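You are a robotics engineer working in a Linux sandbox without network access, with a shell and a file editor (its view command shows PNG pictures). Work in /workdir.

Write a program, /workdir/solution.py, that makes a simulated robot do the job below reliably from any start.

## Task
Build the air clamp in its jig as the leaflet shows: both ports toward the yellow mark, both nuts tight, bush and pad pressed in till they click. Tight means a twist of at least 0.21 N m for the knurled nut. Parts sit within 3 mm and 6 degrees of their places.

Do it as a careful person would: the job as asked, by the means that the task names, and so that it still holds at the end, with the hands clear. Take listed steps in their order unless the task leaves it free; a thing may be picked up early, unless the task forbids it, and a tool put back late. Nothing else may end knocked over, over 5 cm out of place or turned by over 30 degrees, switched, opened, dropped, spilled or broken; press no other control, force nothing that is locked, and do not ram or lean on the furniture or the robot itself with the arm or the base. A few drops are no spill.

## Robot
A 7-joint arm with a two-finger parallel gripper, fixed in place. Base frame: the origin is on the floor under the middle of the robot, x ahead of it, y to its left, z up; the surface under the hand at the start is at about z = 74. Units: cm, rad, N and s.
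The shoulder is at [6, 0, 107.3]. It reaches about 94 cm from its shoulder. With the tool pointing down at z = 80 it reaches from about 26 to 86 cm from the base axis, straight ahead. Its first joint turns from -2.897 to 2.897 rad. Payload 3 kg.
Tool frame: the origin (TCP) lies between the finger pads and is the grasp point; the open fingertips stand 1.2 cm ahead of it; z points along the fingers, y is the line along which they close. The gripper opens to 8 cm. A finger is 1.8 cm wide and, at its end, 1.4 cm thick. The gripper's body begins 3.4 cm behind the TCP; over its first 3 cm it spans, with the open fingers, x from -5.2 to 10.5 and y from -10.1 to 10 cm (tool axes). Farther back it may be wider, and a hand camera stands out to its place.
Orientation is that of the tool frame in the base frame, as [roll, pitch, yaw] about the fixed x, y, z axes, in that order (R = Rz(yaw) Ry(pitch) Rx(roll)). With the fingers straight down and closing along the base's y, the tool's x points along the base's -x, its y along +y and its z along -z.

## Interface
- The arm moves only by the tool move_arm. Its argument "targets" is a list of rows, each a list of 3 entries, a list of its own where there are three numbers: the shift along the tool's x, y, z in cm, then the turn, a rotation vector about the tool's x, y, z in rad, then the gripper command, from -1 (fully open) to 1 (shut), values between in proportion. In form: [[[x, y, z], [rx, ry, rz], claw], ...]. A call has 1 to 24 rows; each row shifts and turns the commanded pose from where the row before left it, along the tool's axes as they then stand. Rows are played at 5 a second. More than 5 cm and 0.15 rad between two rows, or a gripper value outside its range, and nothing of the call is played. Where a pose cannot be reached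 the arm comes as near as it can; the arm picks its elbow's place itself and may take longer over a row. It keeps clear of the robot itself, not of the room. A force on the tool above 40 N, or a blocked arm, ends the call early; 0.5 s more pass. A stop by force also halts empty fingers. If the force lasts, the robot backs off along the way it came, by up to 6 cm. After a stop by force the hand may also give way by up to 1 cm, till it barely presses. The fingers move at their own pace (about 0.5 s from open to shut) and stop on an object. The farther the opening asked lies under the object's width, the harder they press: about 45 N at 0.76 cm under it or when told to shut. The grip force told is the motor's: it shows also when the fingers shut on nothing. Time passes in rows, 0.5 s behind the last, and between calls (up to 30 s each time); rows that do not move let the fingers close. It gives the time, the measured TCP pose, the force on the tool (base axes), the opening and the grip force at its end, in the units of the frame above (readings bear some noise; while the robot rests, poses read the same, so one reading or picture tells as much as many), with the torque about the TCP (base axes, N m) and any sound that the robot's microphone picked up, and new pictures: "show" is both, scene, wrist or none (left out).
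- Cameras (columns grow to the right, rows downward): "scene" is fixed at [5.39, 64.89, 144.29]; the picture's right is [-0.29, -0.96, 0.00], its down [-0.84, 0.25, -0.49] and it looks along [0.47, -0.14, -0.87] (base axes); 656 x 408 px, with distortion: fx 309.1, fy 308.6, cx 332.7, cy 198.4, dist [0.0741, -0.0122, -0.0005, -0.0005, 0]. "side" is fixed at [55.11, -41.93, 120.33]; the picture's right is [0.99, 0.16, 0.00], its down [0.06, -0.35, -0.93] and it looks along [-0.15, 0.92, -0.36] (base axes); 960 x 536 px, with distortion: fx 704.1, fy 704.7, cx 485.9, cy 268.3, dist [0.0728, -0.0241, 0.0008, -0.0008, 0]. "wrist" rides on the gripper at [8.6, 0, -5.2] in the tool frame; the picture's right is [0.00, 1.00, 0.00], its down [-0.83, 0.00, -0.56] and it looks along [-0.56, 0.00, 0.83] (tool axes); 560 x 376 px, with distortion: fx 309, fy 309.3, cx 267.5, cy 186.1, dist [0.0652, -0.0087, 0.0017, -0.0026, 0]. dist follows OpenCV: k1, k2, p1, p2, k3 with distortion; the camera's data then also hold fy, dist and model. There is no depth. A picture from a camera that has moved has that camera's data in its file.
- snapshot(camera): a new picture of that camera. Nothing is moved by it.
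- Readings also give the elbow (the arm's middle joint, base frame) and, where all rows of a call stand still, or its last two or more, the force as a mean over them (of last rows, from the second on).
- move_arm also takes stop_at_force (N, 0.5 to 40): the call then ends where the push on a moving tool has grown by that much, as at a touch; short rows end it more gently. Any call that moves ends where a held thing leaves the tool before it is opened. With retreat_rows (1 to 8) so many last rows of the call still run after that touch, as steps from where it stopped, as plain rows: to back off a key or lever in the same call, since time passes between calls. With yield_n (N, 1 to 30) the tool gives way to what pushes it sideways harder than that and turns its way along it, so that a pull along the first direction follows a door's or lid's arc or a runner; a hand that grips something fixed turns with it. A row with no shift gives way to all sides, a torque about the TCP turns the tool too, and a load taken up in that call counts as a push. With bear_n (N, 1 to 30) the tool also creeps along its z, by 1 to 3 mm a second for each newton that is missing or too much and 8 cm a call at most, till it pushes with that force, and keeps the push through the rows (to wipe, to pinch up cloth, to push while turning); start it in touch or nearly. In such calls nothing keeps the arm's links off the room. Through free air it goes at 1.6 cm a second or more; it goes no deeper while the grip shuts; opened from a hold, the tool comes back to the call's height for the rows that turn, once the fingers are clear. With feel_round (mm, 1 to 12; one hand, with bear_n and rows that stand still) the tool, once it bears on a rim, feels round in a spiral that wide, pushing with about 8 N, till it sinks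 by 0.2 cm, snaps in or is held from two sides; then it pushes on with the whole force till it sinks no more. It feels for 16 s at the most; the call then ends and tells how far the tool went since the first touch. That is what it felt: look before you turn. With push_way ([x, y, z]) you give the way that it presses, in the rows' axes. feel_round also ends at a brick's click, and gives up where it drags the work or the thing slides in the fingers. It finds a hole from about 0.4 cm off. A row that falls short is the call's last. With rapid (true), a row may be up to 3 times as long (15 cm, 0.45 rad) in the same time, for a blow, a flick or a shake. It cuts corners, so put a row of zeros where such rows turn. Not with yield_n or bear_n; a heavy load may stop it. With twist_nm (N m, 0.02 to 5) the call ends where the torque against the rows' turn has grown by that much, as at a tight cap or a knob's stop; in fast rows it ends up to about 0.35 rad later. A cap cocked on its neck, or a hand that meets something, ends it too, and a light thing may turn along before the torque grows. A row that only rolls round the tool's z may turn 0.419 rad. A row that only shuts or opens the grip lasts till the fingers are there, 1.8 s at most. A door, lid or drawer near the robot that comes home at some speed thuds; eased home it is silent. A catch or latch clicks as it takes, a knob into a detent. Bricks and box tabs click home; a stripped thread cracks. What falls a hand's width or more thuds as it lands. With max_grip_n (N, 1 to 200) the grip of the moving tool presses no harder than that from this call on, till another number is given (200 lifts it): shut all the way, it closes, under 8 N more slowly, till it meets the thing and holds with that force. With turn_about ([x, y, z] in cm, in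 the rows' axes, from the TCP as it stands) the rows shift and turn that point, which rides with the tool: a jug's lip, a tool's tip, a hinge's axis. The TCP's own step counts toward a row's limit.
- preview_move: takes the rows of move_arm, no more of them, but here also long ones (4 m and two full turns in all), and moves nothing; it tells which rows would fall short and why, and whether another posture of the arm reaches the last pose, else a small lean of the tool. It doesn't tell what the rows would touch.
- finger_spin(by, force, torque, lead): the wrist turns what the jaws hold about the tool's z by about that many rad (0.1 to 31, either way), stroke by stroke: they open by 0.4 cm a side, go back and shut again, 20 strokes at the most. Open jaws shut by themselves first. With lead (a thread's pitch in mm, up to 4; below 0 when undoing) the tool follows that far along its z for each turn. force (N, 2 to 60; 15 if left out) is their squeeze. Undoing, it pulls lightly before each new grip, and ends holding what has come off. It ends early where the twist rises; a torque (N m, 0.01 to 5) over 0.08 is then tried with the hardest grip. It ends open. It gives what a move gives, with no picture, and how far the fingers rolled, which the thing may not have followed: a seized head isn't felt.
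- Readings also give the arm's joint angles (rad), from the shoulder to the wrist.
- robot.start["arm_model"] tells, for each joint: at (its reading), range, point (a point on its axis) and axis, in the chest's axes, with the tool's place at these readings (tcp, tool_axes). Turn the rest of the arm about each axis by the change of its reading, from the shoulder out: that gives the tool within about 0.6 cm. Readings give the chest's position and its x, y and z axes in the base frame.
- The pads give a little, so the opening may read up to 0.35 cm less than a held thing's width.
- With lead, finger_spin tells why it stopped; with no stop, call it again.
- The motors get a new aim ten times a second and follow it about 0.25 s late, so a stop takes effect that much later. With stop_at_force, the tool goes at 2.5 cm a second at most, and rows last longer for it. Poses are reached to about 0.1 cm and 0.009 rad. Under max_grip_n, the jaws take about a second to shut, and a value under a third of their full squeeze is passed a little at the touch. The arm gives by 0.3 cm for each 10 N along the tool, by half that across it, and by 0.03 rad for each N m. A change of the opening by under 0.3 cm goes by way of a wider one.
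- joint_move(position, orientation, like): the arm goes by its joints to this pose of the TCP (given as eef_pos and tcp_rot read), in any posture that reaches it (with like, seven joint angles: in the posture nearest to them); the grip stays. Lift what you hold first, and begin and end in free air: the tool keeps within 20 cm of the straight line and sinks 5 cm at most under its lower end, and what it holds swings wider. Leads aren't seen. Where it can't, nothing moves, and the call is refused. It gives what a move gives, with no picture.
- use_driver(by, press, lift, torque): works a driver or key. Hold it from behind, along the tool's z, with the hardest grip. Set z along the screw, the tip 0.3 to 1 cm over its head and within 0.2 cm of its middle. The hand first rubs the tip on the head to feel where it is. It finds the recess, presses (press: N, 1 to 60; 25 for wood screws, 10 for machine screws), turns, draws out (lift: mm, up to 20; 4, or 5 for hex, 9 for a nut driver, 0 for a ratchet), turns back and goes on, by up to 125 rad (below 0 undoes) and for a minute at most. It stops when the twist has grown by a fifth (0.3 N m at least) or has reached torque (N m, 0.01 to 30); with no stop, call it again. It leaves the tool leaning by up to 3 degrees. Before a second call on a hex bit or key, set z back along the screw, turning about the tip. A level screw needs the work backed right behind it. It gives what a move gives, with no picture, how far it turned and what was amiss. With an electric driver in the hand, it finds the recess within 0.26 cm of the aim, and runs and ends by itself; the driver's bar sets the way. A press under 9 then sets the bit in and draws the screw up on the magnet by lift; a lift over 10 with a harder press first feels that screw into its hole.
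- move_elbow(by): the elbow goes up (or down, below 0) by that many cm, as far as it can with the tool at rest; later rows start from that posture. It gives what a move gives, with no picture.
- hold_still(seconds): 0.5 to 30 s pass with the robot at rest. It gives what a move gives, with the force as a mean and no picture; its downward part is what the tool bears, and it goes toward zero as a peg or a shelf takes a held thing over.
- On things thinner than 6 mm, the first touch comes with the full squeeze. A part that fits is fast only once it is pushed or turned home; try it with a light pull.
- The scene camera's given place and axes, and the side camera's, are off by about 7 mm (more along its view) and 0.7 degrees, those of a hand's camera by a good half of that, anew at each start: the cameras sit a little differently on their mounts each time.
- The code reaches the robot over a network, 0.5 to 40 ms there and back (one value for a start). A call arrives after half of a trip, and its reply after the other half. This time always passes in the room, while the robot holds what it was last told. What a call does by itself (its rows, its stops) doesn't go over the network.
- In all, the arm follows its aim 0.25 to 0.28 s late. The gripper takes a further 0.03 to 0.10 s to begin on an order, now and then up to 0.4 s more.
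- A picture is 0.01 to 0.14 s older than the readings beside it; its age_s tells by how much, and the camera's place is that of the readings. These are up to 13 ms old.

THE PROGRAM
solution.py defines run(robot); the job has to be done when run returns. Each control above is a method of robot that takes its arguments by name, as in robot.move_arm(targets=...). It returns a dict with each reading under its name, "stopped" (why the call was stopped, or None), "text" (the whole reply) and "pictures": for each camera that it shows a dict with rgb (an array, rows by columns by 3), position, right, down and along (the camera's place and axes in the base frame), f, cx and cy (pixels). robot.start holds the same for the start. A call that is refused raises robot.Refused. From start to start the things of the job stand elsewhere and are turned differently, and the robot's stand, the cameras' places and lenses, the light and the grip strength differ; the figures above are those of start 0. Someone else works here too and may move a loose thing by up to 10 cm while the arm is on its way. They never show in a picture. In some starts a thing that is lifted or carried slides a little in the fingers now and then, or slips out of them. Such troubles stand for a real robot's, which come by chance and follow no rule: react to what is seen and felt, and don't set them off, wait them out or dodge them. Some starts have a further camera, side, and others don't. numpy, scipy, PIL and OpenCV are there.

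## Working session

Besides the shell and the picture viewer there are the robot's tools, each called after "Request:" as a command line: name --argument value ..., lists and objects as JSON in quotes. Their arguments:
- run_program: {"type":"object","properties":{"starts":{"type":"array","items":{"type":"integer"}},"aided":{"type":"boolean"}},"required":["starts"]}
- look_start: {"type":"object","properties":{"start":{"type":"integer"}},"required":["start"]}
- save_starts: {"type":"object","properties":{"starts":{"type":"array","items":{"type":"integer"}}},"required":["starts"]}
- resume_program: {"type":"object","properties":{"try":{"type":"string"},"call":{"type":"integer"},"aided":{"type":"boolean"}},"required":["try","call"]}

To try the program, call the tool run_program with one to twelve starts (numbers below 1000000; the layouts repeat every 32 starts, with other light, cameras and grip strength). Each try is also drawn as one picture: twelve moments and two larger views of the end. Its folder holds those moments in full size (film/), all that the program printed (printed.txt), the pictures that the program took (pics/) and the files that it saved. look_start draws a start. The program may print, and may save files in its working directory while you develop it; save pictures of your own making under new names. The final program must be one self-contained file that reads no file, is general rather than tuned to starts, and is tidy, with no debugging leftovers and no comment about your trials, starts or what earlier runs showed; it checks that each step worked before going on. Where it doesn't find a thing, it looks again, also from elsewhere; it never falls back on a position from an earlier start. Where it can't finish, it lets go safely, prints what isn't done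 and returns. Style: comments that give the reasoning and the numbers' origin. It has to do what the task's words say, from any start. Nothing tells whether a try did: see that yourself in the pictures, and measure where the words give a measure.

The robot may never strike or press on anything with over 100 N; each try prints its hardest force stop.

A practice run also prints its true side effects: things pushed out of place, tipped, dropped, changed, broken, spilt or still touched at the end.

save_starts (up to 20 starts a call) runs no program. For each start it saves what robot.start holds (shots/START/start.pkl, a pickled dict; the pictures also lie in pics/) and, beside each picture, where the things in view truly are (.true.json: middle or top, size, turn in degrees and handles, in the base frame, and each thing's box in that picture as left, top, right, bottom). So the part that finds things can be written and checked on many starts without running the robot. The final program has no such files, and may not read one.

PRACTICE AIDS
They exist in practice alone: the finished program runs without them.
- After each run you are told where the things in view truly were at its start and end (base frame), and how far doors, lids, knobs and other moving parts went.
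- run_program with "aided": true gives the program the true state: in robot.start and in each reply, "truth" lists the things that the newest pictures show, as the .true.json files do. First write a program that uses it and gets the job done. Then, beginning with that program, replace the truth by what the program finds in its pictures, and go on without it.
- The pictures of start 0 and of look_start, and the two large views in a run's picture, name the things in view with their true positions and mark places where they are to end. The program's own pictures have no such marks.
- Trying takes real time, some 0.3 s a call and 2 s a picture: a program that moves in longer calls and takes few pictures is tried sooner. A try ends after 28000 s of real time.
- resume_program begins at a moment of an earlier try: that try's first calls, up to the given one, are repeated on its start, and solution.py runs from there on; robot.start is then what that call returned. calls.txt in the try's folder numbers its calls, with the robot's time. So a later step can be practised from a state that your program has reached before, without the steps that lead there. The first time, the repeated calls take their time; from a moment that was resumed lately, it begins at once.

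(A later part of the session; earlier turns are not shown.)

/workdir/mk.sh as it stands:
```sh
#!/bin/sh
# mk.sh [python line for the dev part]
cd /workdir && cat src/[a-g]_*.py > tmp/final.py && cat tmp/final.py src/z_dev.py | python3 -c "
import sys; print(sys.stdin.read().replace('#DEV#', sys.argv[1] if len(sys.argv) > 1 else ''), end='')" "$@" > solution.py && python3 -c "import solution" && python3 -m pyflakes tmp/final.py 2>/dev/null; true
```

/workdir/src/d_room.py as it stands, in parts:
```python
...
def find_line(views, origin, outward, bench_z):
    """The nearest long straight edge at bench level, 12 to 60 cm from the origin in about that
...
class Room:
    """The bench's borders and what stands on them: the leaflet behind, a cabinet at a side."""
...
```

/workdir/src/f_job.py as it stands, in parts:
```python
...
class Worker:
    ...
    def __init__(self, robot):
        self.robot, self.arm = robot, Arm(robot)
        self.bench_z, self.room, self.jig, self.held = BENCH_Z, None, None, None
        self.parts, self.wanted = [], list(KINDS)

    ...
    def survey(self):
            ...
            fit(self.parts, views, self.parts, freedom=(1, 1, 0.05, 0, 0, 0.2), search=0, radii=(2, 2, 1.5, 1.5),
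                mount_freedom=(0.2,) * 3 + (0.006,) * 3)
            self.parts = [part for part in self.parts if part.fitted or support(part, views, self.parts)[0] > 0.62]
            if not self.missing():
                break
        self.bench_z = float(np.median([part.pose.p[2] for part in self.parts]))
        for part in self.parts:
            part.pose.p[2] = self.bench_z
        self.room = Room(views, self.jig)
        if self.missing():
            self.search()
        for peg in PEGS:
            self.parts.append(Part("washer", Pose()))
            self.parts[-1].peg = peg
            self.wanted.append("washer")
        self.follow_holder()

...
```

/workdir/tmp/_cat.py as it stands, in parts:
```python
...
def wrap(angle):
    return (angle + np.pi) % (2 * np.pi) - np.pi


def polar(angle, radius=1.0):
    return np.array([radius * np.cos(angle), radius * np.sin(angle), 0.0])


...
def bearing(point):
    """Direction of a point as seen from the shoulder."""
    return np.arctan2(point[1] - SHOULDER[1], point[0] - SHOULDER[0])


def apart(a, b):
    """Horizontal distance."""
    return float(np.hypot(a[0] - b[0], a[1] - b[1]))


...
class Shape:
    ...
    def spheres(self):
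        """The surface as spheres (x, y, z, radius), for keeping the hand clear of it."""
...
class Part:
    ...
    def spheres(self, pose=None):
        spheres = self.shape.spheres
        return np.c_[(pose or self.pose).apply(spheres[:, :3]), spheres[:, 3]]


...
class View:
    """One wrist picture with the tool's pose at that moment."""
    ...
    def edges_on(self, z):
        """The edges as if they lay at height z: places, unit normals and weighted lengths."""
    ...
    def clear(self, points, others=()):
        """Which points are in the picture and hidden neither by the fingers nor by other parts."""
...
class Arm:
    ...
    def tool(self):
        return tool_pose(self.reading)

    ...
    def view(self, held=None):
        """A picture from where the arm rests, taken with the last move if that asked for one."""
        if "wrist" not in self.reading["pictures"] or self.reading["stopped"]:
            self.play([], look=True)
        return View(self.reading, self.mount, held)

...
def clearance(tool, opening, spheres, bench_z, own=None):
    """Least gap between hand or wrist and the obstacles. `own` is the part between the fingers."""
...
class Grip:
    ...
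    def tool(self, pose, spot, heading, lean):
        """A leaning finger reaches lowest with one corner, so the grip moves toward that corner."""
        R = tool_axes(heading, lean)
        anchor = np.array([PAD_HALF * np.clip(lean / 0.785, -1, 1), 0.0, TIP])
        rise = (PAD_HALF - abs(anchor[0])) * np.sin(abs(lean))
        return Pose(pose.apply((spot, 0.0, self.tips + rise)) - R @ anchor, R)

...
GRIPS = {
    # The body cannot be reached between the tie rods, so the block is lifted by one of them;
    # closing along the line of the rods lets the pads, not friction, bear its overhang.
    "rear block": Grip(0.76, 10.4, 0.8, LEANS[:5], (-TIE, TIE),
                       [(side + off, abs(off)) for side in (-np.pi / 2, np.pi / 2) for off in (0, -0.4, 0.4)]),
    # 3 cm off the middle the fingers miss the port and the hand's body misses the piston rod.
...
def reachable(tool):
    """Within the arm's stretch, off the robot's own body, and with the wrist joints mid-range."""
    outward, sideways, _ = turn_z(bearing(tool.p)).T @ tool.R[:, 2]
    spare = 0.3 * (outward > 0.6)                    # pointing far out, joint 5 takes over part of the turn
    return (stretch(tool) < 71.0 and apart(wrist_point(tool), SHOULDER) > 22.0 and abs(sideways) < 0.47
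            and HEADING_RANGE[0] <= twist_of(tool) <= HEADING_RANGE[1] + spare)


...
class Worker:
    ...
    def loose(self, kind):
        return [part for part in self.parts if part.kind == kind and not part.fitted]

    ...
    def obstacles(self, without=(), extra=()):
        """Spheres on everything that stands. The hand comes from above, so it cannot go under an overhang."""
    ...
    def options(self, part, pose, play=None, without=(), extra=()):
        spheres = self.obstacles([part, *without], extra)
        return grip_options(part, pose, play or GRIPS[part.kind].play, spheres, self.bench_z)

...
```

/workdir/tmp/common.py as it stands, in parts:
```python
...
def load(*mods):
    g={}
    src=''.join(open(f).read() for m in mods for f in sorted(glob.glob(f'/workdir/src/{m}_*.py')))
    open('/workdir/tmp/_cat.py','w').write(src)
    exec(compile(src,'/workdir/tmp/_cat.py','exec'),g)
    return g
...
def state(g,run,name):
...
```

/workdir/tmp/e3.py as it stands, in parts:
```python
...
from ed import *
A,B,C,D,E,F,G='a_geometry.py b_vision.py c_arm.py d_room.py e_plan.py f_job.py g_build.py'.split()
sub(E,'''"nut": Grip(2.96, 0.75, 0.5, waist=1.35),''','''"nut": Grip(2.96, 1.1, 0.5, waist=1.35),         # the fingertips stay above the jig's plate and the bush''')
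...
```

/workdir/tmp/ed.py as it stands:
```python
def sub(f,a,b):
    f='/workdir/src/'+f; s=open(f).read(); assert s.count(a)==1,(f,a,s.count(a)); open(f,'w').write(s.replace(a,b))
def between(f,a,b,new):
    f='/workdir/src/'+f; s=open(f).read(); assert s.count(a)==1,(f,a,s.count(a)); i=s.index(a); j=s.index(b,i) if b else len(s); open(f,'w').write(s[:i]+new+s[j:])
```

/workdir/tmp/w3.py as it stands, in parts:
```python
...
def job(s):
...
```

```bash
cd /workdir; cat src/b_vision.py
```

```text
# -------------------------------------------------------------------------------------- vision

FAINT_EDGE = 0.035        # contrast per pixel (bench = 1) that stands clear of grain and soft shadows
CLEAR_EDGE = 0.12         # from this contrast on an edge counts in full


class Mount:
    """Where the wrist camera sits on the tool; shared by all views, so calibrating updates them."""

    def __init__(self, reading):
        picture = reading["pictures"]["wrist"]
        axes = np.c_[picture["right"], picture["down"], picture["along"]]
        camera = Pose(picture["position"], Rotation.from_matrix(axes).as_matrix())
        self.pose = tool_pose(reading).inverse() @ camera


def tool_pose(reading):
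    return Pose(reading["eef_pos"], Rotation.from_euler("xyz", reading["tcp_rot"]).as_matrix())


class View:
    """One wrist picture with the tool's pose at that moment."""

    def __init__(self, reading, mount, held=None):
        picture = reading["pictures"]["wrist"]
        self.mount, self.tool = mount, tool_pose(reading)
        self.carried = [Part(held.kind, held.world(self.tool))] if held else []
        self.fingers = Shape(blank_boxes=finger_boxes(reading["opening"]))
        self.focal = np.array([picture["f"], picture["fy"]])
        self.centre = np.array([picture["cx"], picture["cy"]])
        self.distortion = picture["dist"]
        image = cv2.GaussianBlur(picture["rgb"].astype(np.float32), (0, 0), 0.6)
        # Most of the brighter pixels show the grey bench: they set white balance and exposure.
        sample = image[::4, ::4].reshape(-1, 3)
        level = sample.sum(1)
        bench = np.median(sample[level >= np.percentile(level, 55)], axis=0)
        self.image = image / bench.astype(np.float32)
        self.size = np.array(image.shape[1::-1])
        # The colour structure tensor: squared contrast per pixel across any direction.
        gx, gy = (cv2.Sobel(self.image, -1, *order) / 8 for order in ((1, 0), (0, 1)))
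        self.tensor = np.dstack([(gx * gx).sum(2), (gx * gy).sum(2), (gy * gy).sum(2)])

    @property
    def camera(self):
        return self.tool @ self.mount.pose

    def project(self, points):
        """Pixels of base-frame points; what lies behind or far beside the camera goes off-picture."""
        q = self.camera.local(points)
        depth = np.maximum(q[..., 2], 1e-3)
        x, y = np.clip(q[..., 0] / depth, -1.6, 1.6), np.clip(q[..., 1] / depth, -1.6, 1.6)
        k1, k2, p1, p2, _ = self.distortion
        r2 = x * x + y * y
        radial = 1 + k1 * r2 + k2 * r2 * r2
        bent = np.stack([x * radial + 2 * p1 * x * y + p2 * (r2 + 2 * x * x),
                         y * radial + 2 * p2 * x * y + p1 * (r2 + 2 * y * y)], -1)
        return bent * self.focal + self.centre

    def onto(self, pixels, z):
        """Where the rays through these pixels meet the level plane at height z."""
        camera = self.camera
        ideal = cv2.undistortPoints(((pixels - self.centre) / self.focal)[:, None], np.eye(3),
                                    np.array(self.distortion))[:, 0]
        rays = np.c_[ideal, np.ones(len(ideal))] @ camera.R.T
        return camera.p + rays * ((z - camera.p[2]) / np.minimum(rays[:, 2], -0.05))[:, None]

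    @cached_property
    def edge_pixels(self):
        """The picture's edges: pixels, directions along them and weights."""
        xx, xy, yy = np.moveaxis(self.tensor, -1, 0)
        angle = 0.5 * np.arctan2(2 * xy, xx - yy)
        contrast = np.sqrt((xx + yy + np.hypot(xx - yy, 2 * xy)) / 2)
        dx, dy = ((1000 * contrast * f(angle)).astype(np.int16) for f in (np.cos, np.sin))
        v, u = np.nonzero(cv2.Canny(dx, dy, 1000 * FAINT_EDGE, 1500 * FAINT_EDGE, L2gradient=True))
        along = np.c_[-np.sin(angle[v, u]), np.cos(angle[v, u])]
        return np.c_[u, v].astype(float), along, np.minimum(contrast[v, u] / CLEAR_EDGE, 1.0)

    def edges_on(self, z):
        """The edges as if they lay at height z: places, unit normals and weighted lengths."""
        pixels, along, weight = self.edge_pixels
        places = self.onto(pixels, z)[:, :2]
        steps = self.onto(pixels + along, z)[:, :2] - places
        length = np.linalg.norm(steps, axis=1)
        near = length < 0.35                         # farther off, a pixel is too coarse to tell
        return places[near], (steps[:, ::-1] * (-1, 1) / length[:, None])[near], (weight * length)[near]

    def patches(self, colour, z, gap):
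        """Middle, length, width and direction of each patch of a colour, laid at height z."""
        kernel = cv2.getStructuringElement(cv2.MORPH_ELLIPSE, (gap, gap))
        mask = cv2.morphologyEx(colours(self.image)[colour].astype(np.uint8), cv2.MORPH_CLOSE, kernel)
        for contour in cv2.findContours(mask, cv2.RETR_EXTERNAL, cv2.CHAIN_APPROX_NONE)[0]:
            if len(contour) > 12:
                outline = self.onto(contour[:, 0].astype(float), z)[:, :2].astype(np.float32)
                middle, (a, b), angle = cv2.minAreaRect(outline)
                yield np.array(middle), max(a, b), min(a, b), np.radians(angle) + (a < b) * np.pi / 2

    def best_shift(self, pixels, normals, reach):
        """The shift, of up to `reach` pixels, that puts most of an outline on edges."""
        steps = np.arange(-reach, reach + 1)
        shifts = np.stack(np.meshgrid(steps, steps), -1).reshape(-1, 2)
        at = np.clip(np.rint(pixels).astype(int) + shifts[:, None], 0, self.size - 1)
        nx, ny = normals.T
        across = (self.tensor[at[..., 1], at[..., 0]] * np.c_[nx * nx, 2 * nx * ny, ny * ny]).sum(2)
        merit = np.tanh(np.sqrt(np.abs(across)) / CLEAR_EDGE).mean(1)
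        return shifts[np.argmax(merit - 0.04 * (shifts ** 2).sum(1) / reach ** 2)]

    def inside(self, pixels, margin=4):
        return ((pixels > margin) & (pixels < self.size - 1 - margin)).all(-1)

    def screens(self, part, others):
        """What may hide the part: the others, and whatever else the hand held at the time."""
        return [other for other in others if other is not part and not other.held] + self.carried * (not part.held)

    def clear(self, points, others=()):
        """Which points are in the picture and hidden neither by the fingers nor by other parts."""
        eye = self.camera.p
        shown = self.inside(self.project(points))
        if not shown.any():
            return shown
        shown &= ~self.fingers.hides(self.tool.local(points), self.tool.local(eye))
        rays = points - eye
        rays /= np.linalg.norm(rays, axis=1)[:, None]
        for other in others:
            pose = other.world(self.tool)
            middle = pose.apply(other.shape.middle) - eye
            if (middle @ middle - (rays @ middle) ** 2).min() < (other.shape.reach + 0.3) ** 2:
                shown &= ~other.shape.hides(pose.local(points), pose.local(eye))
        return shown

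    def sample(self, pixels, mode=cv2.INTER_LINEAR):
        grid = np.asarray(pixels, np.float32).reshape(len(pixels), -1, 2)
        values = cv2.remap(self.image, grid[..., 0], grid[..., 1], mode, borderMode=cv2.BORDER_REPLICATE)
        return values.reshape(*np.shape(pixels)[:-1], 3)

    def edge_offsets(self, pixels, normals, radius):
        """Distance along each normal to the likeliest edge within `radius` pixels, and its contrast."""
        step = 0.5
        t = np.arange(-radius - 1.0, radius + 1.01, step)
        line = pixels[:, None] + t[None, :, None] * normals[:, None]
        profile = self.sample(line, cv2.INTER_CUBIC)
        slope, t = np.linalg.norm(profile[:, 2:] - profile[:, :-2], axis=2), t[1:-1]
        peak = (slope[:, 1:-1] >= slope[:, :-2]) & (slope[:, 1:-1] > slope[:, 2:])
        merit = np.sqrt(slope[:, 1:-1]) * peak * np.exp(-0.8 * (t[1:-1] / radius) ** 2)
        rows, k = np.arange(len(pixels)), merit.argmax(1) + 1
        a, b, c = slope[rows, k - 1], slope[rows, k], slope[rows, k + 1]
        offset = t[k] + step * np.clip(0.5 * (a - c) / (a - 2 * b + c - 1e-9), -1, 1)
        return offset, b * peak[rows, k - 1]


ON_BENCH = (1.0, 1.0, 0, 0, 0, 0.2)          # how free a fit is in x, y, z and the turns about them


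class Match:
    """A part's visible edge points in one view, and how far the picture's edges lie from them."""

    def __init__(self, part, view, others, radius, search=0):
        pose, camera = part.world(view.tool), view.camera
        points, tangents = part.shape.edges(pose.local(camera.p))
        points, tangents = pose.apply(points), tangents @ pose.R.T
        shown = view.clear(points, view.screens(part, others))
        self.share = shown.mean() if len(shown) else 0.0
        self.count = int(shown.sum())
        self.points = points[shown]
        if not self.count:
            return
        self.pixels = view.project(self.points)
        along = view.project(self.points + 0.01 * tangents[shown]) - self.pixels
        normals = along[:, ::-1] * (-1, 1) / (np.linalg.norm(along, axis=1)[:, None] + 1e-12)
        shift = view.best_shift(self.pixels, normals, search) if search else np.zeros(2)
        self.offset, contrast = view.edge_offsets(self.pixels + shift, normals, radius)
        self.offset += normals @ shift
        self.found = contrast > FAINT_EDGE
        self.weight = self.found * np.minimum(contrast / CLEAR_EDGE, 1.0)
        # Pixels moved along the normal for each cm that a point moves in the base frame.
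        q = camera.local(self.points)
        flat = normals * view.focal / q[:, 2:]
        self.gradient = np.c_[flat, -(flat * q[:, :2]).sum(1) / q[:, 2]] @ camera.R.T

    def jacobian(self, frame, origin):
        """Pixels per unit of a twist about `origin`, given in the axes `frame`."""
        return np.c_[self.gradient @ frame, np.cross(self.points - origin, self.gradient) @ frame]


def fit(parts, views, others=(), freedom=ON_BENCH, search=6, radii=(3, 3, 2, 1.5, 1.5), mount_freedom=None):
    """Moves the parts until their outlines lie on the pictures' edges (robust Gauss-Newton).

    `freedom` is the spread expected about the first guess; 0 holds that coordinate. In the first
    round each outline is sought as a whole within `search` pixels, so that it cannot settle on a
    neighbouring edge. With `mount_freedom` the camera's mount is fitted along with the parts.
    """
    spread = np.concatenate([freedom] * len(parts) + [mount_freedom or (0,) * 6]).astype(float)
    free, moved = np.flatnonzero(spread), np.zeros(len(spread))
    for radius in radii:
        blocks, offsets, weights = [], [], []
        for k, part in enumerate(parts):
            for view in views:
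                match = Match(part, view, others, radius, search)
                if match.count < 6:
                    continue
                block = np.zeros((match.count, len(spread)))
                # A held part moves along its own axes and turns about the TCP; any other in the base's axes.
                frame = (part.world(view.tool).R, view.tool.p) if part.held else (np.eye(3), part.pose.p)
                block[:, 6 * k:6 * k + 6] = match.jacobian(*frame)
                block[:, -6:] = -match.jacobian(view.tool.R, view.camera.p)
                blocks.append(block[:, free])
                offsets.append(match.offset)
                weights.append(match.weight)
        if not blocks:
            return
        J, offset, weight = np.vstack(blocks), np.concatenate(offsets), np.concatenate(weights)
        # Neighbouring edge points share their errors, so each counts as if it were 1.5 px unsure.
        prior, step = (1.5 / spread[free]) ** 2, np.zeros(len(free))
        for scale in (radius + 2 * search, radius + search / 2, radius / 2, radius / 3, radius / 3):
            w = weight / (1 + ((offset - J @ step) / scale) ** 2) ** 2
            step = np.linalg.solve(J.T @ (J * w[:, None]) + np.diag(prior),
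                                   J.T @ (w * offset) - prior * moved[free])
        twists = np.zeros(len(spread))
        twists[free] = step
        moved, search = moved + twists, 0
        for k, part in enumerate(parts):
            twist = twists[6 * k:6 * k + 6]
            if part.held:
                part.pose = Pose().nudged((twist.reshape(2, 3) @ part.pose.R.T).ravel()) @ part.pose
            else:
                part.pose = part.pose.nudged(twist)
        views[0].mount.pose = views[0].mount.pose.nudged(twists[-6:])


def tally(part, views, others=()):
    """Outline points that the pictures bear out, those looked for, and the share of it that is in view."""
    hits = count = seen = 0
    for view in views:
        # One pixel may be off, or at close range the 0.7 mm that the outlines are good to.
        slack = np.clip(0.07 * view.focal[0] / np.linalg.norm(part.world(view.tool).p - view.camera.p), 1.0, 2.0)
        match = Match(part, view, others, slack + 1.0)
        if match.count:
            hits += (match.found & (np.abs(match.offset) < slack)).sum()
            count += match.count
            seen = max(seen, match.share)
    return hits, count, seen


def support(part, views, others=()):
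    """Share of the part's visible outline that the pictures bear out, and how much of it is in view."""
    hits, count, seen = tally(part, views, others)
    return hits / max(count, 1), seen


class Plan:
    """A square grid on the bench."""

    def __init__(self, middle, half, cell):
        self.cell, self.corner, self.size = cell, np.array(middle[:2], float) - half, int(2 * half / cell)
        self.xy = self.corner + cell * np.stack(np.meshgrid(*[np.arange(self.size)] * 2), -1)

    def cells(self, points):
        """Rows and columns of the points; those outside go to the border."""
        index = np.clip(np.rint((points[..., :2] - self.corner) / self.cell), 0, self.size - 1).astype(int)
        return index[..., 1], index[..., 0]

    def at(self, z, stride=1):
        xy = self.xy[::stride, ::stride]
        return np.dstack([xy, np.full(xy.shape[:2], z)])

    def peaks(self, votes, views, z, blur):
        """The places with the most votes for each view that shows them, best first."""
        cover = 0.7 + sum(view.inside(view.project(self.at(z, 8)), 0).astype(np.float32) for view in views)
        votes[[0, -1]] = votes[:, [0, -1]] = 0
        score = cv2.GaussianBlur(votes, (0, 0), blur / self.cell) / cv2.resize(cover, votes.shape)
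        rows, columns = np.nonzero((score > 0) & (score == cv2.dilate(score, np.ones((9, 9), np.uint8))))
        return self.xy[rows, columns][np.argsort(-score[rows, columns])]


def colours(image):
    """Masks of the job's colours in a white-balanced picture, by ratios that shading leaves alone."""
    r, g, b = np.moveaxis(image + 0.02, -1, 0)
    return {
        "blue": (b > 1.45 * r) & (b > 1.08 * g),
        "red": (r > 2.1 * g) & (g < 1.45 * b),
        "orange": (r > 1.45 * g) & (g > 1.45 * b),
        "yellow": (r < 1.45 * g) & (r > 0.95 * g) & (g > 1.28 * b),
        "black": np.maximum(np.maximum(r, g), b) < 0.36,
    }


def find_jig(view, bench_z):
    """The jig, if this view shows it: a yellow strip of the mark's size with the fences beside it."""
    best, best_score = None, 0.5
    for middle, length, width, angle in view.patches("yellow", bench_z + PLATE, 5):
        if not (4.5 < length < 7.5 and 0.9 < width < 2.6):
            continue
        for yaw in (angle + side + off for side in (0, np.pi) for off in (-0.07, 0, 0.07)):
            jig = Part("jig", standing(*(middle + polar(yaw + np.pi / 2, 4.96)[:2]), bench_z, yaw))
            fit([jig], [view], freedom=(1, 1, 0.7, 0, 0, 0.2), radii=(4, 4, 3, 2, 1.5))
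            score, seen = support(jig, [view])
            if score > best_score and seen > 0.6:
                best, best_score = jig, score
    return best


def rim_candidates(kind, views, plan, bench_z, count):
    """Places where the views agree on circles like this part's level rims (a Hough vote)."""
    _, _, bore, radius, _, top, chamfer = SHAPES[kind].tubes[0 if kind == "piston" else -1]
    rims = [radius - chamfer / 2] + [bore + chamfer / 2] * bool(bore)
    votes = np.zeros((plan.size, plan.size), np.float32)
    for view in views:
        places, normals, lengths = view.edges_on(bench_z + top)
        for r in rims:
            for side in (-1, 1):
                np.add.at(votes, plan.cells(places + side * r * normals), lengths / r)
    return [Part(kind, standing(*xy, bench_z)) for xy in plan.peaks(votes, views, bench_z + top, 0.16)[:count]]


def patch_candidates(kind, views, bench_z):
    """Patches of the colour and about the size of a block or of the washers' holder."""
    x0, x1, y0, y1, _, top = SHAPES[kind].boxes[0]
    tried = []
    for view in views:
        for gap in (3, 11):                          # the wider one bridges a tie rod in front
            for middle, length, width, angle in view.patches(TINT[kind], bench_z + top, gap):
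                sized = -0.9 < length - (x1 - x0) < 2.5 and -0.9 < width - (y1 - y0) < 2.5
                if sized and all(apart(middle, other) > 0.5 for other in tried):
                    tried.append(middle)
                    yield Part(kind, standing(*middle, bench_z, angle))


TINT = {"rear block": "blue", "front block": "blue", "holder": "black", "ring": "orange", "pad": "red",
        "washer": "black", "nut": "yellow", "bush": "yellow", "spacer": None, "barrel": None, "piston": None}


def top_colours(part, views, others=()):
    """White-balanced colours of the part's top face, from all views that show it."""
    if len(part.shape.boxes):
        x0, x1, y0, y1, _, z = part.shape.boxes[0]
        spots = np.array([(x * x1, y * y1, z) for x in (-0.85, -0.55, 0.55, 0.85) for y in (-0.75, 0.75)])
    else:
        _, _, bore, radius, _, z, _ = part.shape.tubes[0 if part.kind == "piston" else -1]
        spots = np.array([polar(a, (max(bore, 0.5) + radius) / 2) + UP * z for a in np.arange(12) * np.pi / 6])
    found = [np.zeros((0, 3))]
    for view in views:
        points = part.world(view.tool).apply(spots)
        shown = view.clear(points, view.screens(part, others))
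        if shown.any():
            found.append(view.sample(view.project(points[shown])))
    return np.vstack(found)


def tinted(part, views, others=()):
    """Whether the part has its kind's colour; glare may whiten metal in some of the views."""
    spots = top_colours(part, views, others)
    if not len(spots):
        return False
    shares = {name: mask.mean() for name, mask in colours(spots).items()}
    if TINT[part.kind]:
        return shares[TINT[part.kind]] > 0.3
    return sum(shares.values()) < 0.25


def port_evidence(block, views, others=()):
    """Above 0 if the port's blue collar shows at the block's -y, below 0 if it shows opposite."""
    middle = block.shape.boxes[0, 5] / 2 + 0.1
    collar = np.array([[(0.55 * np.cos(a), y, middle + 0.55 * np.sin(a)) for y in np.linspace(3.85, 4.3, 5)]
                       for a in np.linspace(0.6, np.pi - 0.6, 7)])
    evidence = 0.0
    for side in (-1, 1):
        levels = []
        for view in views:
            pose, eye = block.world(view.tool), view.camera.p
            points = pose.apply(collar * (1, side, 1))
            # Where the block lies before or behind the spot, its own blue would be taken for a collar.
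            beyond = pose.local(points[:, 0] + 0.2 * (points[:, 0] - eye))
            body = Shape(blank_boxes=block.shape.boxes[:1] + (-0.2, 0.2) * 3)
            shown = view.clear(points[:, 2], view.screens(block, others))
            shown &= ~body.hides(beyond, pose.local(eye))
            if shown.sum() > 2:
                r, _, b = np.moveaxis(view.sample(view.project(points[shown])), -1, 0)
                levels.append(((b - r) / (b + r + 0.1)).max(1).mean())
        evidence -= side * (np.median(levels) - 0.06 if levels else 0.0)
    return evidence


def find_parts(kinds, views, plan, bench_z, known, least=0.55):
    """One part for each entry of `kinds`, as far as the views show them; best borne out first."""
    scored = []
    for kind in set(kinds):
        if len(SHAPES[kind].boxes):
            candidates = patch_candidates(kind, views, bench_z)
        else:
            candidates = rim_candidates(kind, views, plan, bench_z, 8)
        for part in candidates:
            near = [view for view in views if view.inside(view.project(part.pose.p), -20)]
            if any(overlap(part, other) for other in known) or not tinted(part, near, known):
                continue
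            fit([part], near, known, search=8 if len(part.shape.boxes) else 0)
            score, seen = support(part, near, known)
            if score > least and seen > 0.6 and tinted(part, near, known):
                scored.append((score, part))
    found, wanted = [], list(kinds)
    for _, part in sorted(scored, key=lambda entry: -entry[0]):
        if part.kind in wanted and not any(overlap(part, other) for other in [*known, *found]):
            wanted.remove(part.kind)
            found.append(part)
            if part.kind.endswith("block") and port_evidence(part, views, [*known, *found]) < 0:
                part.pose = part.pose @ standing(0, 0, 0, np.pi)
    return found


def overlap(a, b):
    """Whether either part's middle lies within the other's footprint."""
    def within(part, point):
        return (np.abs(part.pose.local(point) - part.shape.middle) < (part.shape.high - part.shape.low) / 2)[:2].all()
    return not (a.held or b.held) and (within(a, b.pose.p) or within(b, a.pose.p))


def stray_places(kind, views, plan, floor, known, allowed):
    """Places on a level floor where edges gather that no known part explains, the likeliest first."""
    shape, votes = SHAPES[kind], np.zeros((plan.size, plan.size), np.float32)
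    z = floor + min(shape.high[0], shape.high[2])    # about the height of its outline, however it lies
    for view in views:
        pixels, _, weights = view.edge_pixels
        if TINT[kind]:
            tint = cv2.dilate(colours(view.image)[TINT[kind]].astype(np.uint8), np.ones((5, 5), np.uint8))
            weights = weights * tint[pixels[:, 1].astype(int), pixels[:, 0].astype(int)]
        points = view.onto(pixels, z)
        stray = view.clear(view.onto(pixels, floor + 0.15), known) & allowed(points)
        lengths = weights * np.linalg.norm(points - view.camera.p, axis=1)
        np.add.at(votes, plan.cells(points[stray]), lengths[stray])
    return [np.r_[xy, floor] for xy in plan.peaks(votes, views, z, 0.5 * shape.reach)]


def resting(kind, place, tilt, azimuth):
    return Part(kind, SHAPES[kind].laid(place, turn_z(azimuth) @ rotation([0.0, tilt, 0.0])))


def resting_guesses(kind, place):
    """The part in each way that it can rest there; turned in steps that move its ends by about 8 mm."""
    count = int(8 * SHAPES[kind].reach)
    return [resting(kind, place, tilt, 2 * np.pi * k / count)
            for tilt in RESTS[kind] for k in range(1 if tilt in (0, OVER) else count)]


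def best_guess(guesses, views, known):
    """Fits the guesses and returns the best, if the close views bear it out.

    Points borne out count for it and the others against it: by their share alone, a guess that
    leaves out a bore which is plain to see would do as well as the right one.
    """
    def merit(part):
        hits, count, _ = tally(part, views, known)
        return 2 * hits - count

    for part in guesses:
        fit([part], views, known, (2, 2, 0, 0, 0, 0.3), search=int(6 + 3 * part.shape.reach), radii=(4, 3))
    guesses = sorted(guesses, key=merit)[-8:]
    for part in guesses:
        fit([part], views, known, search=3)
    best = max((part for part in guesses if tinted(part, views, known)), key=merit, default=None)
    return best if best and support(best, views, known)[0] > 0.55 else None
```

```bash
cd /workdir; cat src/d_room.py; ./mk.sh "DROPS=[('nut',0,12),('bush',0,12),('pad',-0.85,3),('spacer',-0.85,3)]"
```

```text
# ---------------------------------------------------------------------------------------- room

def find_line(views, origin, outward, bench_z):
    """The nearest long straight edge at bench level, 12 to 60 cm from the origin in about that
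    direction. Returns a frame on it (y pointing outward) and the edge's points along it, or None."""
    places, normals, lengths = (np.concatenate(c) for c in zip(*(v.edges_on(bench_z) for v in views)))
    places, bins, best = places - origin[:2], np.arange(12.0, 60.0, 0.2), (0.0, None, None)
    for angle in outward + np.arange(-0.3, 0.3, 0.006):
        normal = polar(angle)[:2]
        aligned = np.abs(normals @ normal) > 0.98
        votes = np.convolve(np.histogram(places[aligned] @ normal, bins, weights=lengths[aligned])[0],
                            (1, 1, 1), "same")
        if votes.max() > best[0]:
            best = votes.max(), angle, bins[np.argmax(votes > 0.6 * votes.max())] + 0.2
    length, angle, distance = best
    if length < 12.0:
        return None
    frame = standing(*(origin + polar(angle, distance))[:2], bench_z, angle - np.pi / 2)
    local = frame.local(np.c_[places + origin[:2], np.full(len(places), bench_z)])
    on_line = (np.abs(local[:, 1]) < 0.4) & (np.abs(normals @ frame.R[:2, 1]) > 0.98)
    return frame, local[on_line, 0]


def sheet(frame, x0, x1, profile, radius):
    """Spheres covering the surface swept by a profile of (y, z) corners from x0 to x1."""
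    section = np.vstack([np.linspace(a, b, int(np.hypot(*np.subtract(a, b)) / 1.5) + 2)
                         for a, b in zip(profile, profile[1:])])
    points = np.array([(x, y, z) for x in np.linspace(x0, x1, int((x1 - x0) / 1.5) + 2) for y, z in section])
    return np.c_[frame.apply(points), np.full(len(points), radius)]


class Room:
    """The bench's borders and what stands on them: the leaflet behind, a cabinet at a side."""
    LEAFLET = (42.0, 19.3, 26.5)             # wide, leaning back, high
    CABINET = (1.7, 25.5)                    # its wall beyond the bench's edge, its top over the bench

    def __init__(self, views, jig):
        self.z, self.borders, obstacles = jig.pose.p[2], [], [np.zeros((0, 4))]
        for quarter in range(4):
            line = find_line(views, jig.pose.p, jig.pose.yaw + quarter * np.pi / 2, self.z)
            if line is None:
                continue
            frame, along = line
            self.borders.append(frame)
            if quarter == 1:
                obstacles.append(self._leaflet(frame, along))
            elif quarter != 3:
                obstacles += self._cabinet(frame, views)
        self.spheres = np.vstack(obstacles)

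    def _leaflet(self, frame, along):
        """Covers every stretch of the leaflet's width that holds about all of the foot line."""
        width, depth, height = self.LEAFLET
        starts = np.arange(-60.0, 20.0, 0.5)
        held = ((along > starts[:, None]) & (along < starts[:, None] + width)).sum(1)
        likely = starts[held >= 0.98 * held.max()]
        return sheet(frame, likely.min(), likely.max() + width, [(0.0, 0.0), (depth, height)], 0.5)

    def _cabinet(self, frame, views):
        """A cabinet shows as blue just beyond the edge; its drawer handles stand 4 cm proud."""
        gap, height = self.CABINET
        along = np.arange(-45.0, 45.0)
        points = frame.apply(np.c_[along, np.full((len(along), 2), (2.5, 0.0))])
        blue = seen = 0
        for view in views:
            shown = view.clear(points)
            blue, seen = blue + shown * colours(view.sample(view.project(points)))["blue"], seen + shown
        there = along[blue > 0.5 * seen]
        if len(there) < 8:
            return []
        profile = [(gap, 0.0), (gap, height), (gap + 15.0, height)]
        return [sheet(frame, there.min() - 6.0, there.max() + 6.0, profile, 0.7)]

    def inset(self, points):
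        """How far inside the nearest border the points lie."""
        return np.min([-border.local(points)[..., 1] for border in self.borders]
                      + [np.full(np.shape(points)[:-1], 99.0)], axis=0)


# The hand in the tool's axes, from the given spans and from side pictures of it.
HAND = np.array([
    (-2.1, 2.1, -10.4, 10.4, -5.0, -PALM), (-2.7, 2.7, -10.4, 10.4, -7.0, -5.0),
    (-3.2, 3.2, -10.4, 10.4, -10.0, -7.0), (-5.2, -2.6, -1.5, 1.5, -7.8, -4.4),          # body, plug
    (7.3, 10.8, -1.3, 1.3, -7.5, -4.2), (3.0, 7.3, -1.3, 1.3, -10.0, -5.5),              # camera, stalk
    (-4.5, 4.5, -4.5, 4.5, -16.0, -10.0), (-3.0, 3.0, -10.0, 11.0, -16.0, -10.0)])       # flange, cable
HAND_CORNERS = np.array([(box[i], box[j], box[k]) for box in HAND for i in (0, 1) for j in (2, 3) for k in (4, 5)])
WRIST_RADIUS = 5.5


def box_gap(boxes, spheres):
    """Least distance between boxes and spheres (x, y, z, radius) in the same axes."""
    if not len(spheres):
        return np.inf
    boxes = np.asarray(boxes)[:, None]
    out = np.maximum(boxes[..., 0::2] - spheres[:, :3], spheres[:, :3] - boxes[..., 1::2])
    distance = np.linalg.norm(np.maximum(out, 0), axis=2) + np.minimum(out.max(2), 0)
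    return float((distance - spheres[:, 3]).min())


def spheres_in(frame, spheres, reach):
    local = np.c_[frame.local(spheres[:, :3]), spheres[:, 3]]
    return local[np.abs(local[:, :3]).max(1) < reach]


def tips_height(tool):
    return tool.apply([(-PAD_HALF, 0, TIP), (PAD_HALF, 0, TIP)])[:, 2].min()


def clearance(tool, opening, spheres, bench_z, own=None):
    """Least gap between hand or wrist and the obstacles. `own` is the part between the fingers."""
    every = spheres if own is None else np.vstack([spheres, own])
    links = forearm_spheres(tool)
    tall = every[every[:, 2] > links[:, 2].min() - WRIST_RADIUS - 3.0]
    if own is not None:     # the grip sets how low the fingertips go; only what is higher is in their way
        spheres = spheres[spheres[:, 2] > tips_height(tool)]
    return min(box_gap(finger_boxes(opening), spheres_in(tool, spheres, 10.0)),
               box_gap(HAND, spheres_in(tool, every, 18.0)),
               tool.apply(HAND_CORNERS)[:, 2].min() - bench_z,
               links[:, 2].min() - WRIST_RADIUS - bench_z,
               (np.linalg.norm(tall[:, None, :3] - links, axis=2) - tall[:, 3:]).min(initial=99) - WRIST_RADIUS)
```

Request:
run_program --starts '[48]'

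```text
start 48: the program ran to its end; ended at 52 s after 17 calls; force stops 0; side effects: none; picture: runs/016_start48/film.png
truly, at the start (base frame, cm): rear end block middle [35.4, 64.3, 80.6], turned -69.0 degrees; buffer ring middle [53.3, 58.6, 74.4], turned -64.0 degrees; cylinder barrel middle [24.5, 52.3, 78.0], turned -63.0 degrees; piston rod middle [44.1, 54.0, 80.3], turned -62.0 degrees; stroke spacer middle [38.2, 34.2, 75.0], turned 10.0 degrees; buffer ring middle [33.9, 46.7, 74.4], turned -126.0 degrees; front end block middle [58.1, 20.1, 75.3], turned 45.0 degrees; flat washer middle [56.9, 49.1, 76.0], turned -49.0 degrees; flat washer middle [59.8, 45.8, 76.0], turned -49.0 degrees; rod bush middle [41.2, 45.2, 75.1], turned -33.0 degrees; pressure pad middle [50.3, 51.0, 75.0], turned -109.0 degrees; knurled nut middle [61.1, 8.3, 74.9], turned -143.0 degrees; knurled nut middle [41.2, 26.8, 74.9], turned 78.0 degrees; washer holder middle [58.4, 47.5, 75.2], turned -49.0 degrees
truly, at the end (base frame, cm): rear end block middle [35.4, 64.3, 80.6], turned -69.0 degrees; buffer ring middle [53.3, 58.6, 74.4], turned -64.0 degrees; cylinder barrel middle [24.5, 52.3, 78.0], turned -63.0 degrees; piston rod middle [44.1, 54.0, 80.3], turned -62.0 degrees; stroke spacer middle [38.2, 34.2, 75.0], turned 10.0 degrees; buffer ring middle [33.9, 46.7, 74.4], turned -126.0 degrees; front end block middle [58.1, 20.1, 75.3], turned 45.0 degrees; flat washer middle [56.9, 49.1, 76.0], turned -49.0 degrees; flat washer middle [59.8, 45.8, 76.0], turned -49.0 degrees; rod bush middle [41.2, 45.2, 75.1], turned -33.0 degrees; pressure pad middle [50.3, 51.0, 75.0], turned -109.0 degrees; knurled nut middle [61.1, 8.3, 74.9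], turned -143.0 degrees; knurled nut middle [41.2, 26.8, 74.9], turned 78.0 degrees; washer holder middle [58.4, 47.5, 75.2], turned -49.0 degrees; leaflet middle [71.4, 62.3, 87.3], turned -39.0 degrees
Stopped: there is no room for the hand at the nut. Not done: drop nut 0 12, drop bush 0 12, drop pad -0.85 3, drop spacer -0.85 3.
```

```bash
cd /workdir; cat runs/016_start48/log.txt | tail -12 | cut -c1-250; cat tmp/w2.py; cat tmp/w3.py; cat tmp/truth.py
```

```text
   #14 t39 move_arm 10 {'show': 'wrist'} -> 5.56 7.37 94.56  F[-1.  1. -1.]  op 8.02  aim[-0.05  0.13  0.04]
      find 12 -> 12
> attempt drop nut 0 12 @14
> make_room nut 
!! make_room there is no room for the hand at the nut
!! attempt there is no room for the hand at the nut
> withdraw 
> empty_hand 
   #15 t49 move_arm 3  -> 5.68 7.60 94.57  F[0. 0. 1.]  op 8.02  aim[-0.02  0.04  0.  ]
   #16 t50 move_arm 3  -> 5.68 7.60 94.57  F[ 1. -0. -0.]  op 8.02  aim[-0.02  0.04  0.  ]
   #17 t52 move_arm 4  -> 5.74 7.66 104.12  F[ 1.  0. -2.]  op 8.02  aim[-0.07 -0.02 -0.12]
cpu 10 calls 17 views 13
from common import *
import glob
g=load(*'abcdefg'); globals().update(g)
def plan_all(j,quiet=False):
    """offline walk through all steps with ideal motions"""
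    ev=[]
    def pick(part,tool):
        j.cur=part; part.pose,part.held,part.peg,j.held=tool.inverse()@part.pose,True,None,part; j.tk=tool
    def sd(pose,tool): ev.append('move '+j.cur.kind); j.cur.pose=pose; j.cur.held=False; j.held=None
    j.pick=pick; j.set_down=sd
    def insert(kind, seat, entry, mates, end=None, slack=0.25, put=None):
        goal = seat().p[2] if end is None else end
        put = put or j.make_room(j.loose(kind)[0], Pose([*seat().p[:2], goal], seat().R), 0.25)
        j.fetch(kind, put); p=j.held; p.pose=seat(); p.held=False; p.fitted=True; j.held=None; j.built[kind]=p
        if kind=='nut': p.pose.p[2]-=0.7
    j.insert=insert; j.leave=j.press_home=j.run_down=lambda *a: None
    for name,step in j.steps():
        if name=='tightening': continue
        try: step()
        except Trouble as e: ev.append(f'FAIL {name}: {e}'); break
        if ev and not ev[-1].endswith(']'): ev[-1]+=f' [{name}]'
    return ev
if __name__=='__main__':
  for s in range(32,44):
    t=time.time()
    views,parts=survey(g,s)
    class R: start=pickle.load(open(f'/workdir/runs/007_start{s}/log.pkl','rb'))[3][0]
    j=Assembly(R); j.parts=parts; j.jig=[p for p in parts if p.kind=='jig'][0]; j.jig.fitted=True; j.bench_z=74.0
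    for k,c,y in true_parts(s):
        if k!='washer' and not any(p.kind==k and apart(p.pose.p,c)<1 for p in parts): parts.append(Part(k,standing(*c,y))); print('add',k)
    for p in parts: p.pose.p[2]=74.0
    j.room=Room(views,j.jig)
    for peg in PEGS:
        j.parts.append(Part("washer", Pose())); j.parts[-1].peg=peg
    j.follow_holder()
    print(s,plan_all(j),round(time.time()-t))
  for s in range(44,48):
    t=time.time(); print(s,plan_all(state(g,f'015_start{s}','rear block')),round(time.time()-t))
from w2 import *
def job(s):
    if s>=44: return state(g,f'015_start{s}','rear block')
    views,parts=survey(g,s)
    class R: start=pickle.load(open(f'/workdir/runs/007_start{s}/log.pkl','rb'))[3][0]
    parts=[p for p in parts if p.kind in('jig','holder')]
    j=Assembly(R); j.parts=parts; j.jig=[p for p in parts if p.kind=='jig'][0]; j.jig.fitted=True; j.bench_z=74.0
    for k,c,y in true_parts(s):
        if k!='washer': parts.append(Part(k,standing(*c,y)))
    for p in parts: p.pose.p[2]=74.0
    j.room=Room(views,j.jig)
    for peg in PEGS:
        j.parts.append(Part("washer", Pose())); j.parts[-1].peg=peg
    j.follow_holder(); return j
if __name__=='__main__':
  for s in map(int,sys.argv[1:]):
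    t=time.time(); j=job(s); print(s,j.jig.pose.p[:2],plan_all(j),round(time.time()-t),flush=True)
import json,glob,pickle,numpy as np
def truth(i):
    out=[]
    for f in glob.glob(f'/workdir/shots/{i}/pics/*.true.json'):
        for t in json.load(open(f))['things']:
            if not any(t['name']==o['name'] and t['centre']==o['centre'] for o in out): out.append(t)
    return out
```

View /workdir/runs/016_start48/film.png

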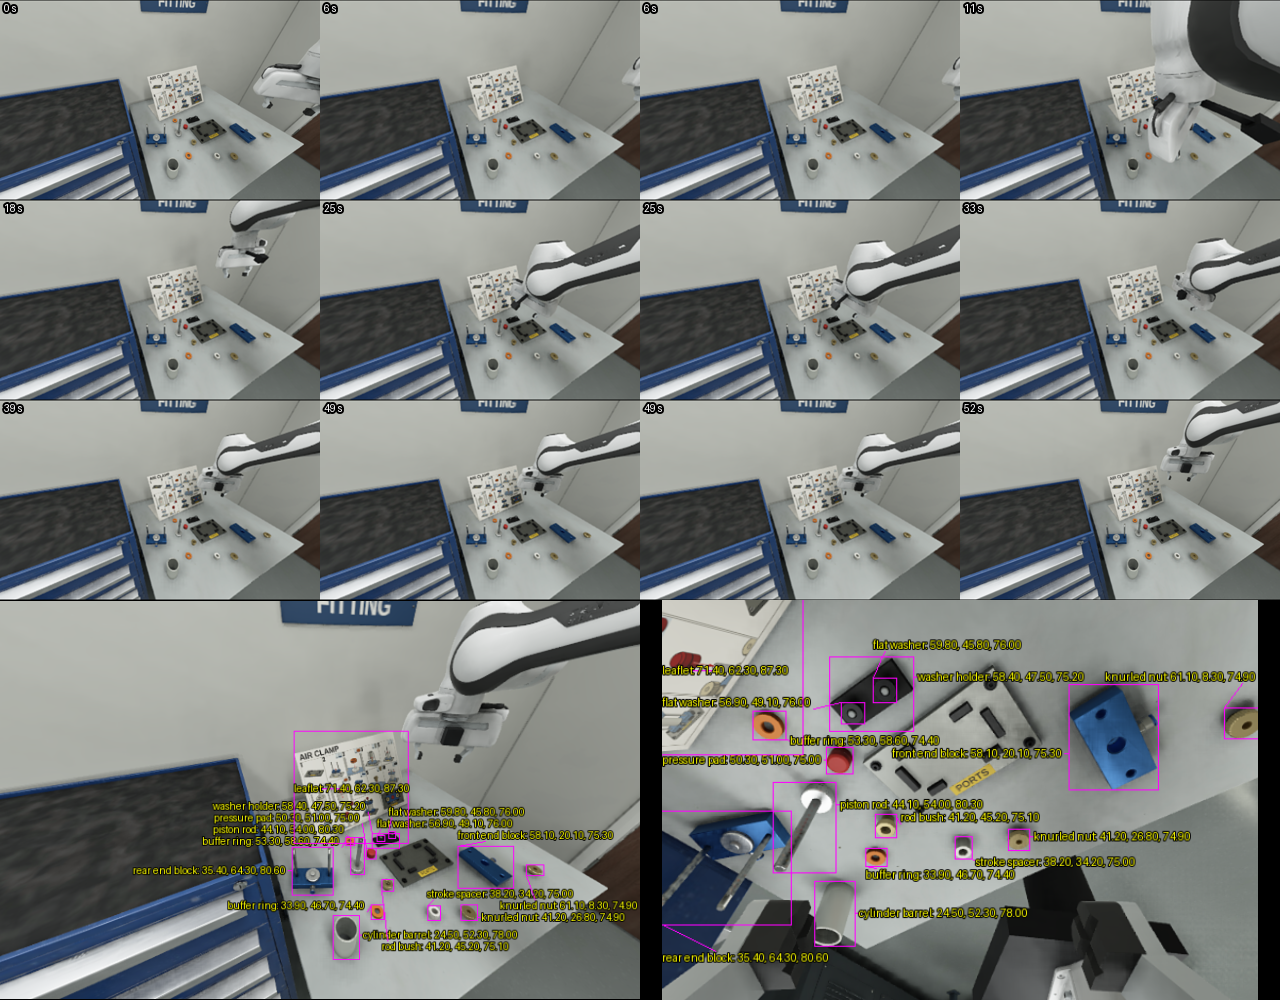

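```bash
cd /workdir/tmp; cat > x1.py <<'E'
from w2 import *
j=state(g,'016_start48','drop nut 0 12')
for p in j.parts: print(p.kind,p.pose.p,round(np.degrees(p.pose.yaw)))
print([ (b.p,np.degrees(b.yaw)) for b in j.room.borders], len(j.room.spheres), j.bench_z)
for n in j.loose('nut'):
    print(j.options(n,n.pose).keys())
    t=GRIPS['nut'].tool(n.pose,0,bearing(n.pose.p),0)
    print(reachable(t),clearance(t,4,j.obstacles([n]),j.bench_z,n.spheres()))
E
python3 x1.py
```

```text
jig [53.41 38.52 74.  ] -45
nut [61.12  8.29 74.  ] 0
barrel [24.54 52.36 74.  ] -2
piston [44.1  54.04 74.  ] -3
pad [50.32 51.03 74.  ] 1
rear block [36.18 64.65 74.  ] -69
spacer [38.22 34.22 74.  ] 0
front block [57.5  20.67 74.  ] 45
nut [41.18 26.84 74.  ] 3
holder [58.36 47.46 74.  ] 131
ring [33.88 46.7  74.  ] -1
bush [41.14 45.22 74.  ] -2
ring [53.27 58.6  74.  ] 0
washer [59.81 45.8  75.8 ] 131
washer [56.91 49.12 75.8 ] 131
[(array([62.74, 29.18, 74.  ]), np.float64(-135.018050160407)), (array([66.17, 54.18, 74.  ]), np.float64(-39.17388065007261)), (array([25.55, 66.39, 74.  ]), np.float64(44.981949839593)), (array([35.16, 20.28, 74.  ]), np.float64(134.981949839593))] 2286 74.00484123122077
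dict_keys([])
True -5.844662225403598
dict_keys([0.0, -0.15, 0.15, -0.3, 0.3, -0.45, -0.6])
True 2.778925184888974
```

```bash
cd /workdir/tmp; cat > e4.py <<'E'
from ed import *
f='/workdir/src/d_room.py'
between(f,'def find_line(','    length, angle, distance = best','''def find_line(views, parts, outward):
    """The nearest long straight edge at bench level beyond all parts, in about that direction from
    the jig. Returns a frame on it (y pointing outward) and the edge's points along it, or None."""
    origin, bench_z = parts[0].pose.p, parts[0].pose.p[2]
    places, normals, lengths = (np.concatenate(c) for c in zip(*(v.edges_on(bench_z) for v in views)))
    places, bins, best = places - origin[:2], np.arange(12.0, 60.0, 0.2), (0.0, None, None)
    taken = np.vstack([part.spheres()[:, :2] for part in parts]) - origin[:2]
    for angle in outward + np.arange(-0.3, 0.3, 0.006):
        normal = polar(angle)[:2]
        aligned = (np.abs(normals @ normal) > 0.98) & (places @ normal > (taken @ normal).max() + 0.8)
        votes = np.convolve(np.histogram(places[aligned] @ normal, bins, weights=lengths[aligned])[0],
                            (1, 1, 1), "same")
        if votes.max() > best[0]:
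            best = votes.max(), angle, bins[np.argmax(votes > 0.6 * votes.max())] + 0.2
''')
E
cat ed.py; python3 e4.py; sed -n 1,25p ../src/d_room.py
```

```text
def sub(f,a,b):
    f='/workdir/src/'+f; s=open(f).read(); assert s.count(a)==1,(f,a,s.count(a)); open(f,'w').write(s.replace(a,b))
def between(f,a,b,new):
    f='/workdir/src/'+f; s=open(f).read(); assert s.count(a)==1,(f,a,s.count(a)); i=s.index(a); j=s.index(b,i) if b else len(s); open(f,'w').write(s[:i]+new+s[j:])


# ---------------------------------------------------------------------------------------- room

def find_line(views, origin, outward, bench_z):
    """The nearest long straight edge at bench level, 12 to 60 cm from the origin in about that
    direction. Returns a frame on it (y pointing outward) and the edge's points along it, or None."""
    places, normals, lengths = (np.concatenate(c) for c in zip(*(v.edges_on(bench_z) for v in views)))
    places, bins, best = places - origin[:2], np.arange(12.0, 60.0, 0.2), (0.0, None, None)
    for angle in outward + np.arange(-0.3, 0.3, 0.006):
        normal = polar(angle)[:2]
        aligned = np.abs(normals @ normal) > 0.98
        votes = np.convolve(np.histogram(places[aligned] @ normal, bins, weights=lengths[aligned])[0],
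                            (1, 1, 1), "same")
        if votes.max() > best[0]:
            best = votes.max(), angle, bins[np.argmax(votes > 0.6 * votes.max())] + 0.2
    length, angle, distance = best
    if length < 12.0:
        return None
    frame = standing(*(origin + polar(angle, distance))[:2], bench_z, angle - np.pi / 2)
    local = frame.local(np.c_[places + origin[:2], np.full(len(places), bench_z)])
    on_line = (np.abs(local[:, 1]) < 0.4) & (np.abs(normals @ frame.R[:2, 1]) > 0.98)
    return frame, local[on_line, 0]

Traceback (most recent call last):
  File "/workdir/tmp/e4.py", line 3, in <module>
    between(f,'def find_line(','    length, angle, distance = best','''def find_line(views, parts, outward):
    ~~~~~~~^^^^^^^^^^^^^^^^^^^^^^^^^^^^^^^^^^^^^^^^^^^^^^^^^^^^^^^^^^^^^^^^^^^^^^^^^^^^^^^^^^^^^^^^^^^^^^^^^
  File "/workdir/tmp/ed.py", line 4, in between
    f='/workdir/src/'+f; s=open(f).read(); assert s.count(a)==1,(f,a,s.count(a)); i=s.index(a); j=s.index(b,i) if b else len(s); open(f,'w').write(s[:i]+new+s[j:])
                           ~~~~^^^
FileNotFoundError: [Errno 2] No such file or directory: '/workdir/src//workdir/src/d_room.py'
```

```bash
cd /workdir/tmp; cat > e4.py <<'E'
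from ed import *
f='d_room.py'
between(f,'def find_line(','    places, bins, best','''def open_edges(view, parts, bench_z):
    """A view's edges at bench level, less those of the parts: a block may lie in line with a border."""
    places, normals, lengths = view.edges_on(bench_z)
    shown = view.clear(np.c_[places, np.full(len(places), bench_z + 0.15)], parts)
    return places[shown], normals[shown], lengths[shown]


def find_line(edges, origin, outward):
    """The nearest long straight edge, 12 to 60 cm from the origin in about that direction.

    Returns a frame on it (y pointing outward) and the edge's points along it, or None.
    """
    (places, normals, lengths), bench_z = edges, origin[2]
''')
between(f,'    def __init__(self, views, jig):','            if line is None:','''    def __init__(self, views, jig, parts):
        self.z, self.borders, obstacles = jig.pose.p[2], [], [np.zeros((0, 4))]
        edges = [np.concatenate(column) for column in zip(*(open_edges(view, parts, self.z) for view in views))]
        for quarter in range(4):
            line = find_line(edges, jig.pose.p, jig.pose.yaw + quarter * np.pi / 2)
''')
sub('f_job.py','Room(views, self.jig)','Room(views, self.jig, self.parts)')
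E
python3 e4.py; sed -i 's/Room(views,j.jig)/Room(views,j.jig,j.parts)/' w2.py w3.py
cat > x2.py <<'E'
from w2 import *
def views_of(run,j):
    D=pickle.load(open(glob.glob(f'/workdir/runs/{run}*/log.pkl')[0],'rb'))
    n=D['states'][0][1]
    return [View(v['reading'],j.arm.mount) for v in D['views'] if v['call']<=n][-12:]
def show(j):
    r=j.room; J=j.jig.pose
    return ' '.join('[%.1f %.0f]'%(apart(b.p,J.p),np.degrees(wrap(b.yaw+np.pi/2-J.yaw))) for b in r.borders)+' n%d'%len(r.spheres)
if __name__=='__main__':
  for run,name in [('016_start48','drop nut 0 12')]+[(f'015_start{s}','rear block') for s in range(44,48)]:
    j=state(g,run,name); a=show(j); j.room=Room(views_of(run,j),j.jig,j.parts); print(run,a,'->',show(j))
  from w3 import job
  for s in range(32,44): print(s,show(job(s)))
E
python3 x2.py
```

```text
016_start48 [13.2 0] [20.2 96] [39.4 -180] [25.8 -90] n2286 -> [39.4 0] [20.2 96] [39.4 -180] [25.8 -90] n1790
015_start44 [39.4 0] [20.0 85] [39.4 -180] [26.0 -90] n1697 -> [39.4 0] [20.0 85] [39.4 -180] [26.0 -90] n1697
015_start45 [39.2 0] [20.0 87] [39.4 -180] [25.8 -90] n1728 -> [39.2 -0] [20.0 87] [39.4 -180] [25.8 -90] n1728
015_start46 [39.2 0] [21.4 94] [39.4 -180] [26.0 -90] n1759 -> [39.2 0] [21.4 94] [39.4 -180] [26.0 -90] n1759
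015_start47 [39.2 0] [18.8 87] [39.4 -180] [26.0 -90] n1751 -> [39.2 0] [18.8 88] [39.4 -180] [26.0 -90] n1751
32 [39.2 0] [22.0 91] [39.4 -180] [25.8 -90] n1759
33 [39.2 0] [21.2 89] [39.4 -180] [25.8 -90] n1829
34 [39.2 0] [22.0 93] [39.4 -180] [25.8 -90] n1751
35 [39.2 0] [21.6 87] [39.4 -180] [26.0 -90] n1736
36 [39.4 -0] [21.4 90] [39.4 -180] [25.8 -90] n1790
37 [39.2 0] [18.6 92] [39.4 -180] [25.8 -90] n1875
38 [39.2 0] [21.4 92] [39.4 -180] [25.8 -90] n1705
39 [39.2 0] [15.8 93] [39.4 -180] [25.8 -90] n1790
40 [39.4 0] [15.8 91] [39.4 -180] [26.0 -90] n1728
41 [39.2 0] [21.0 88] [39.4 -180] [25.8 -90] n1666
42 [39.2 -0] [20.6 94] [39.4 -180] [25.8 -90] n1728
43 [39.2 -0] [20.4 91] [39.2 -180] [25.8 -90] n1635
```

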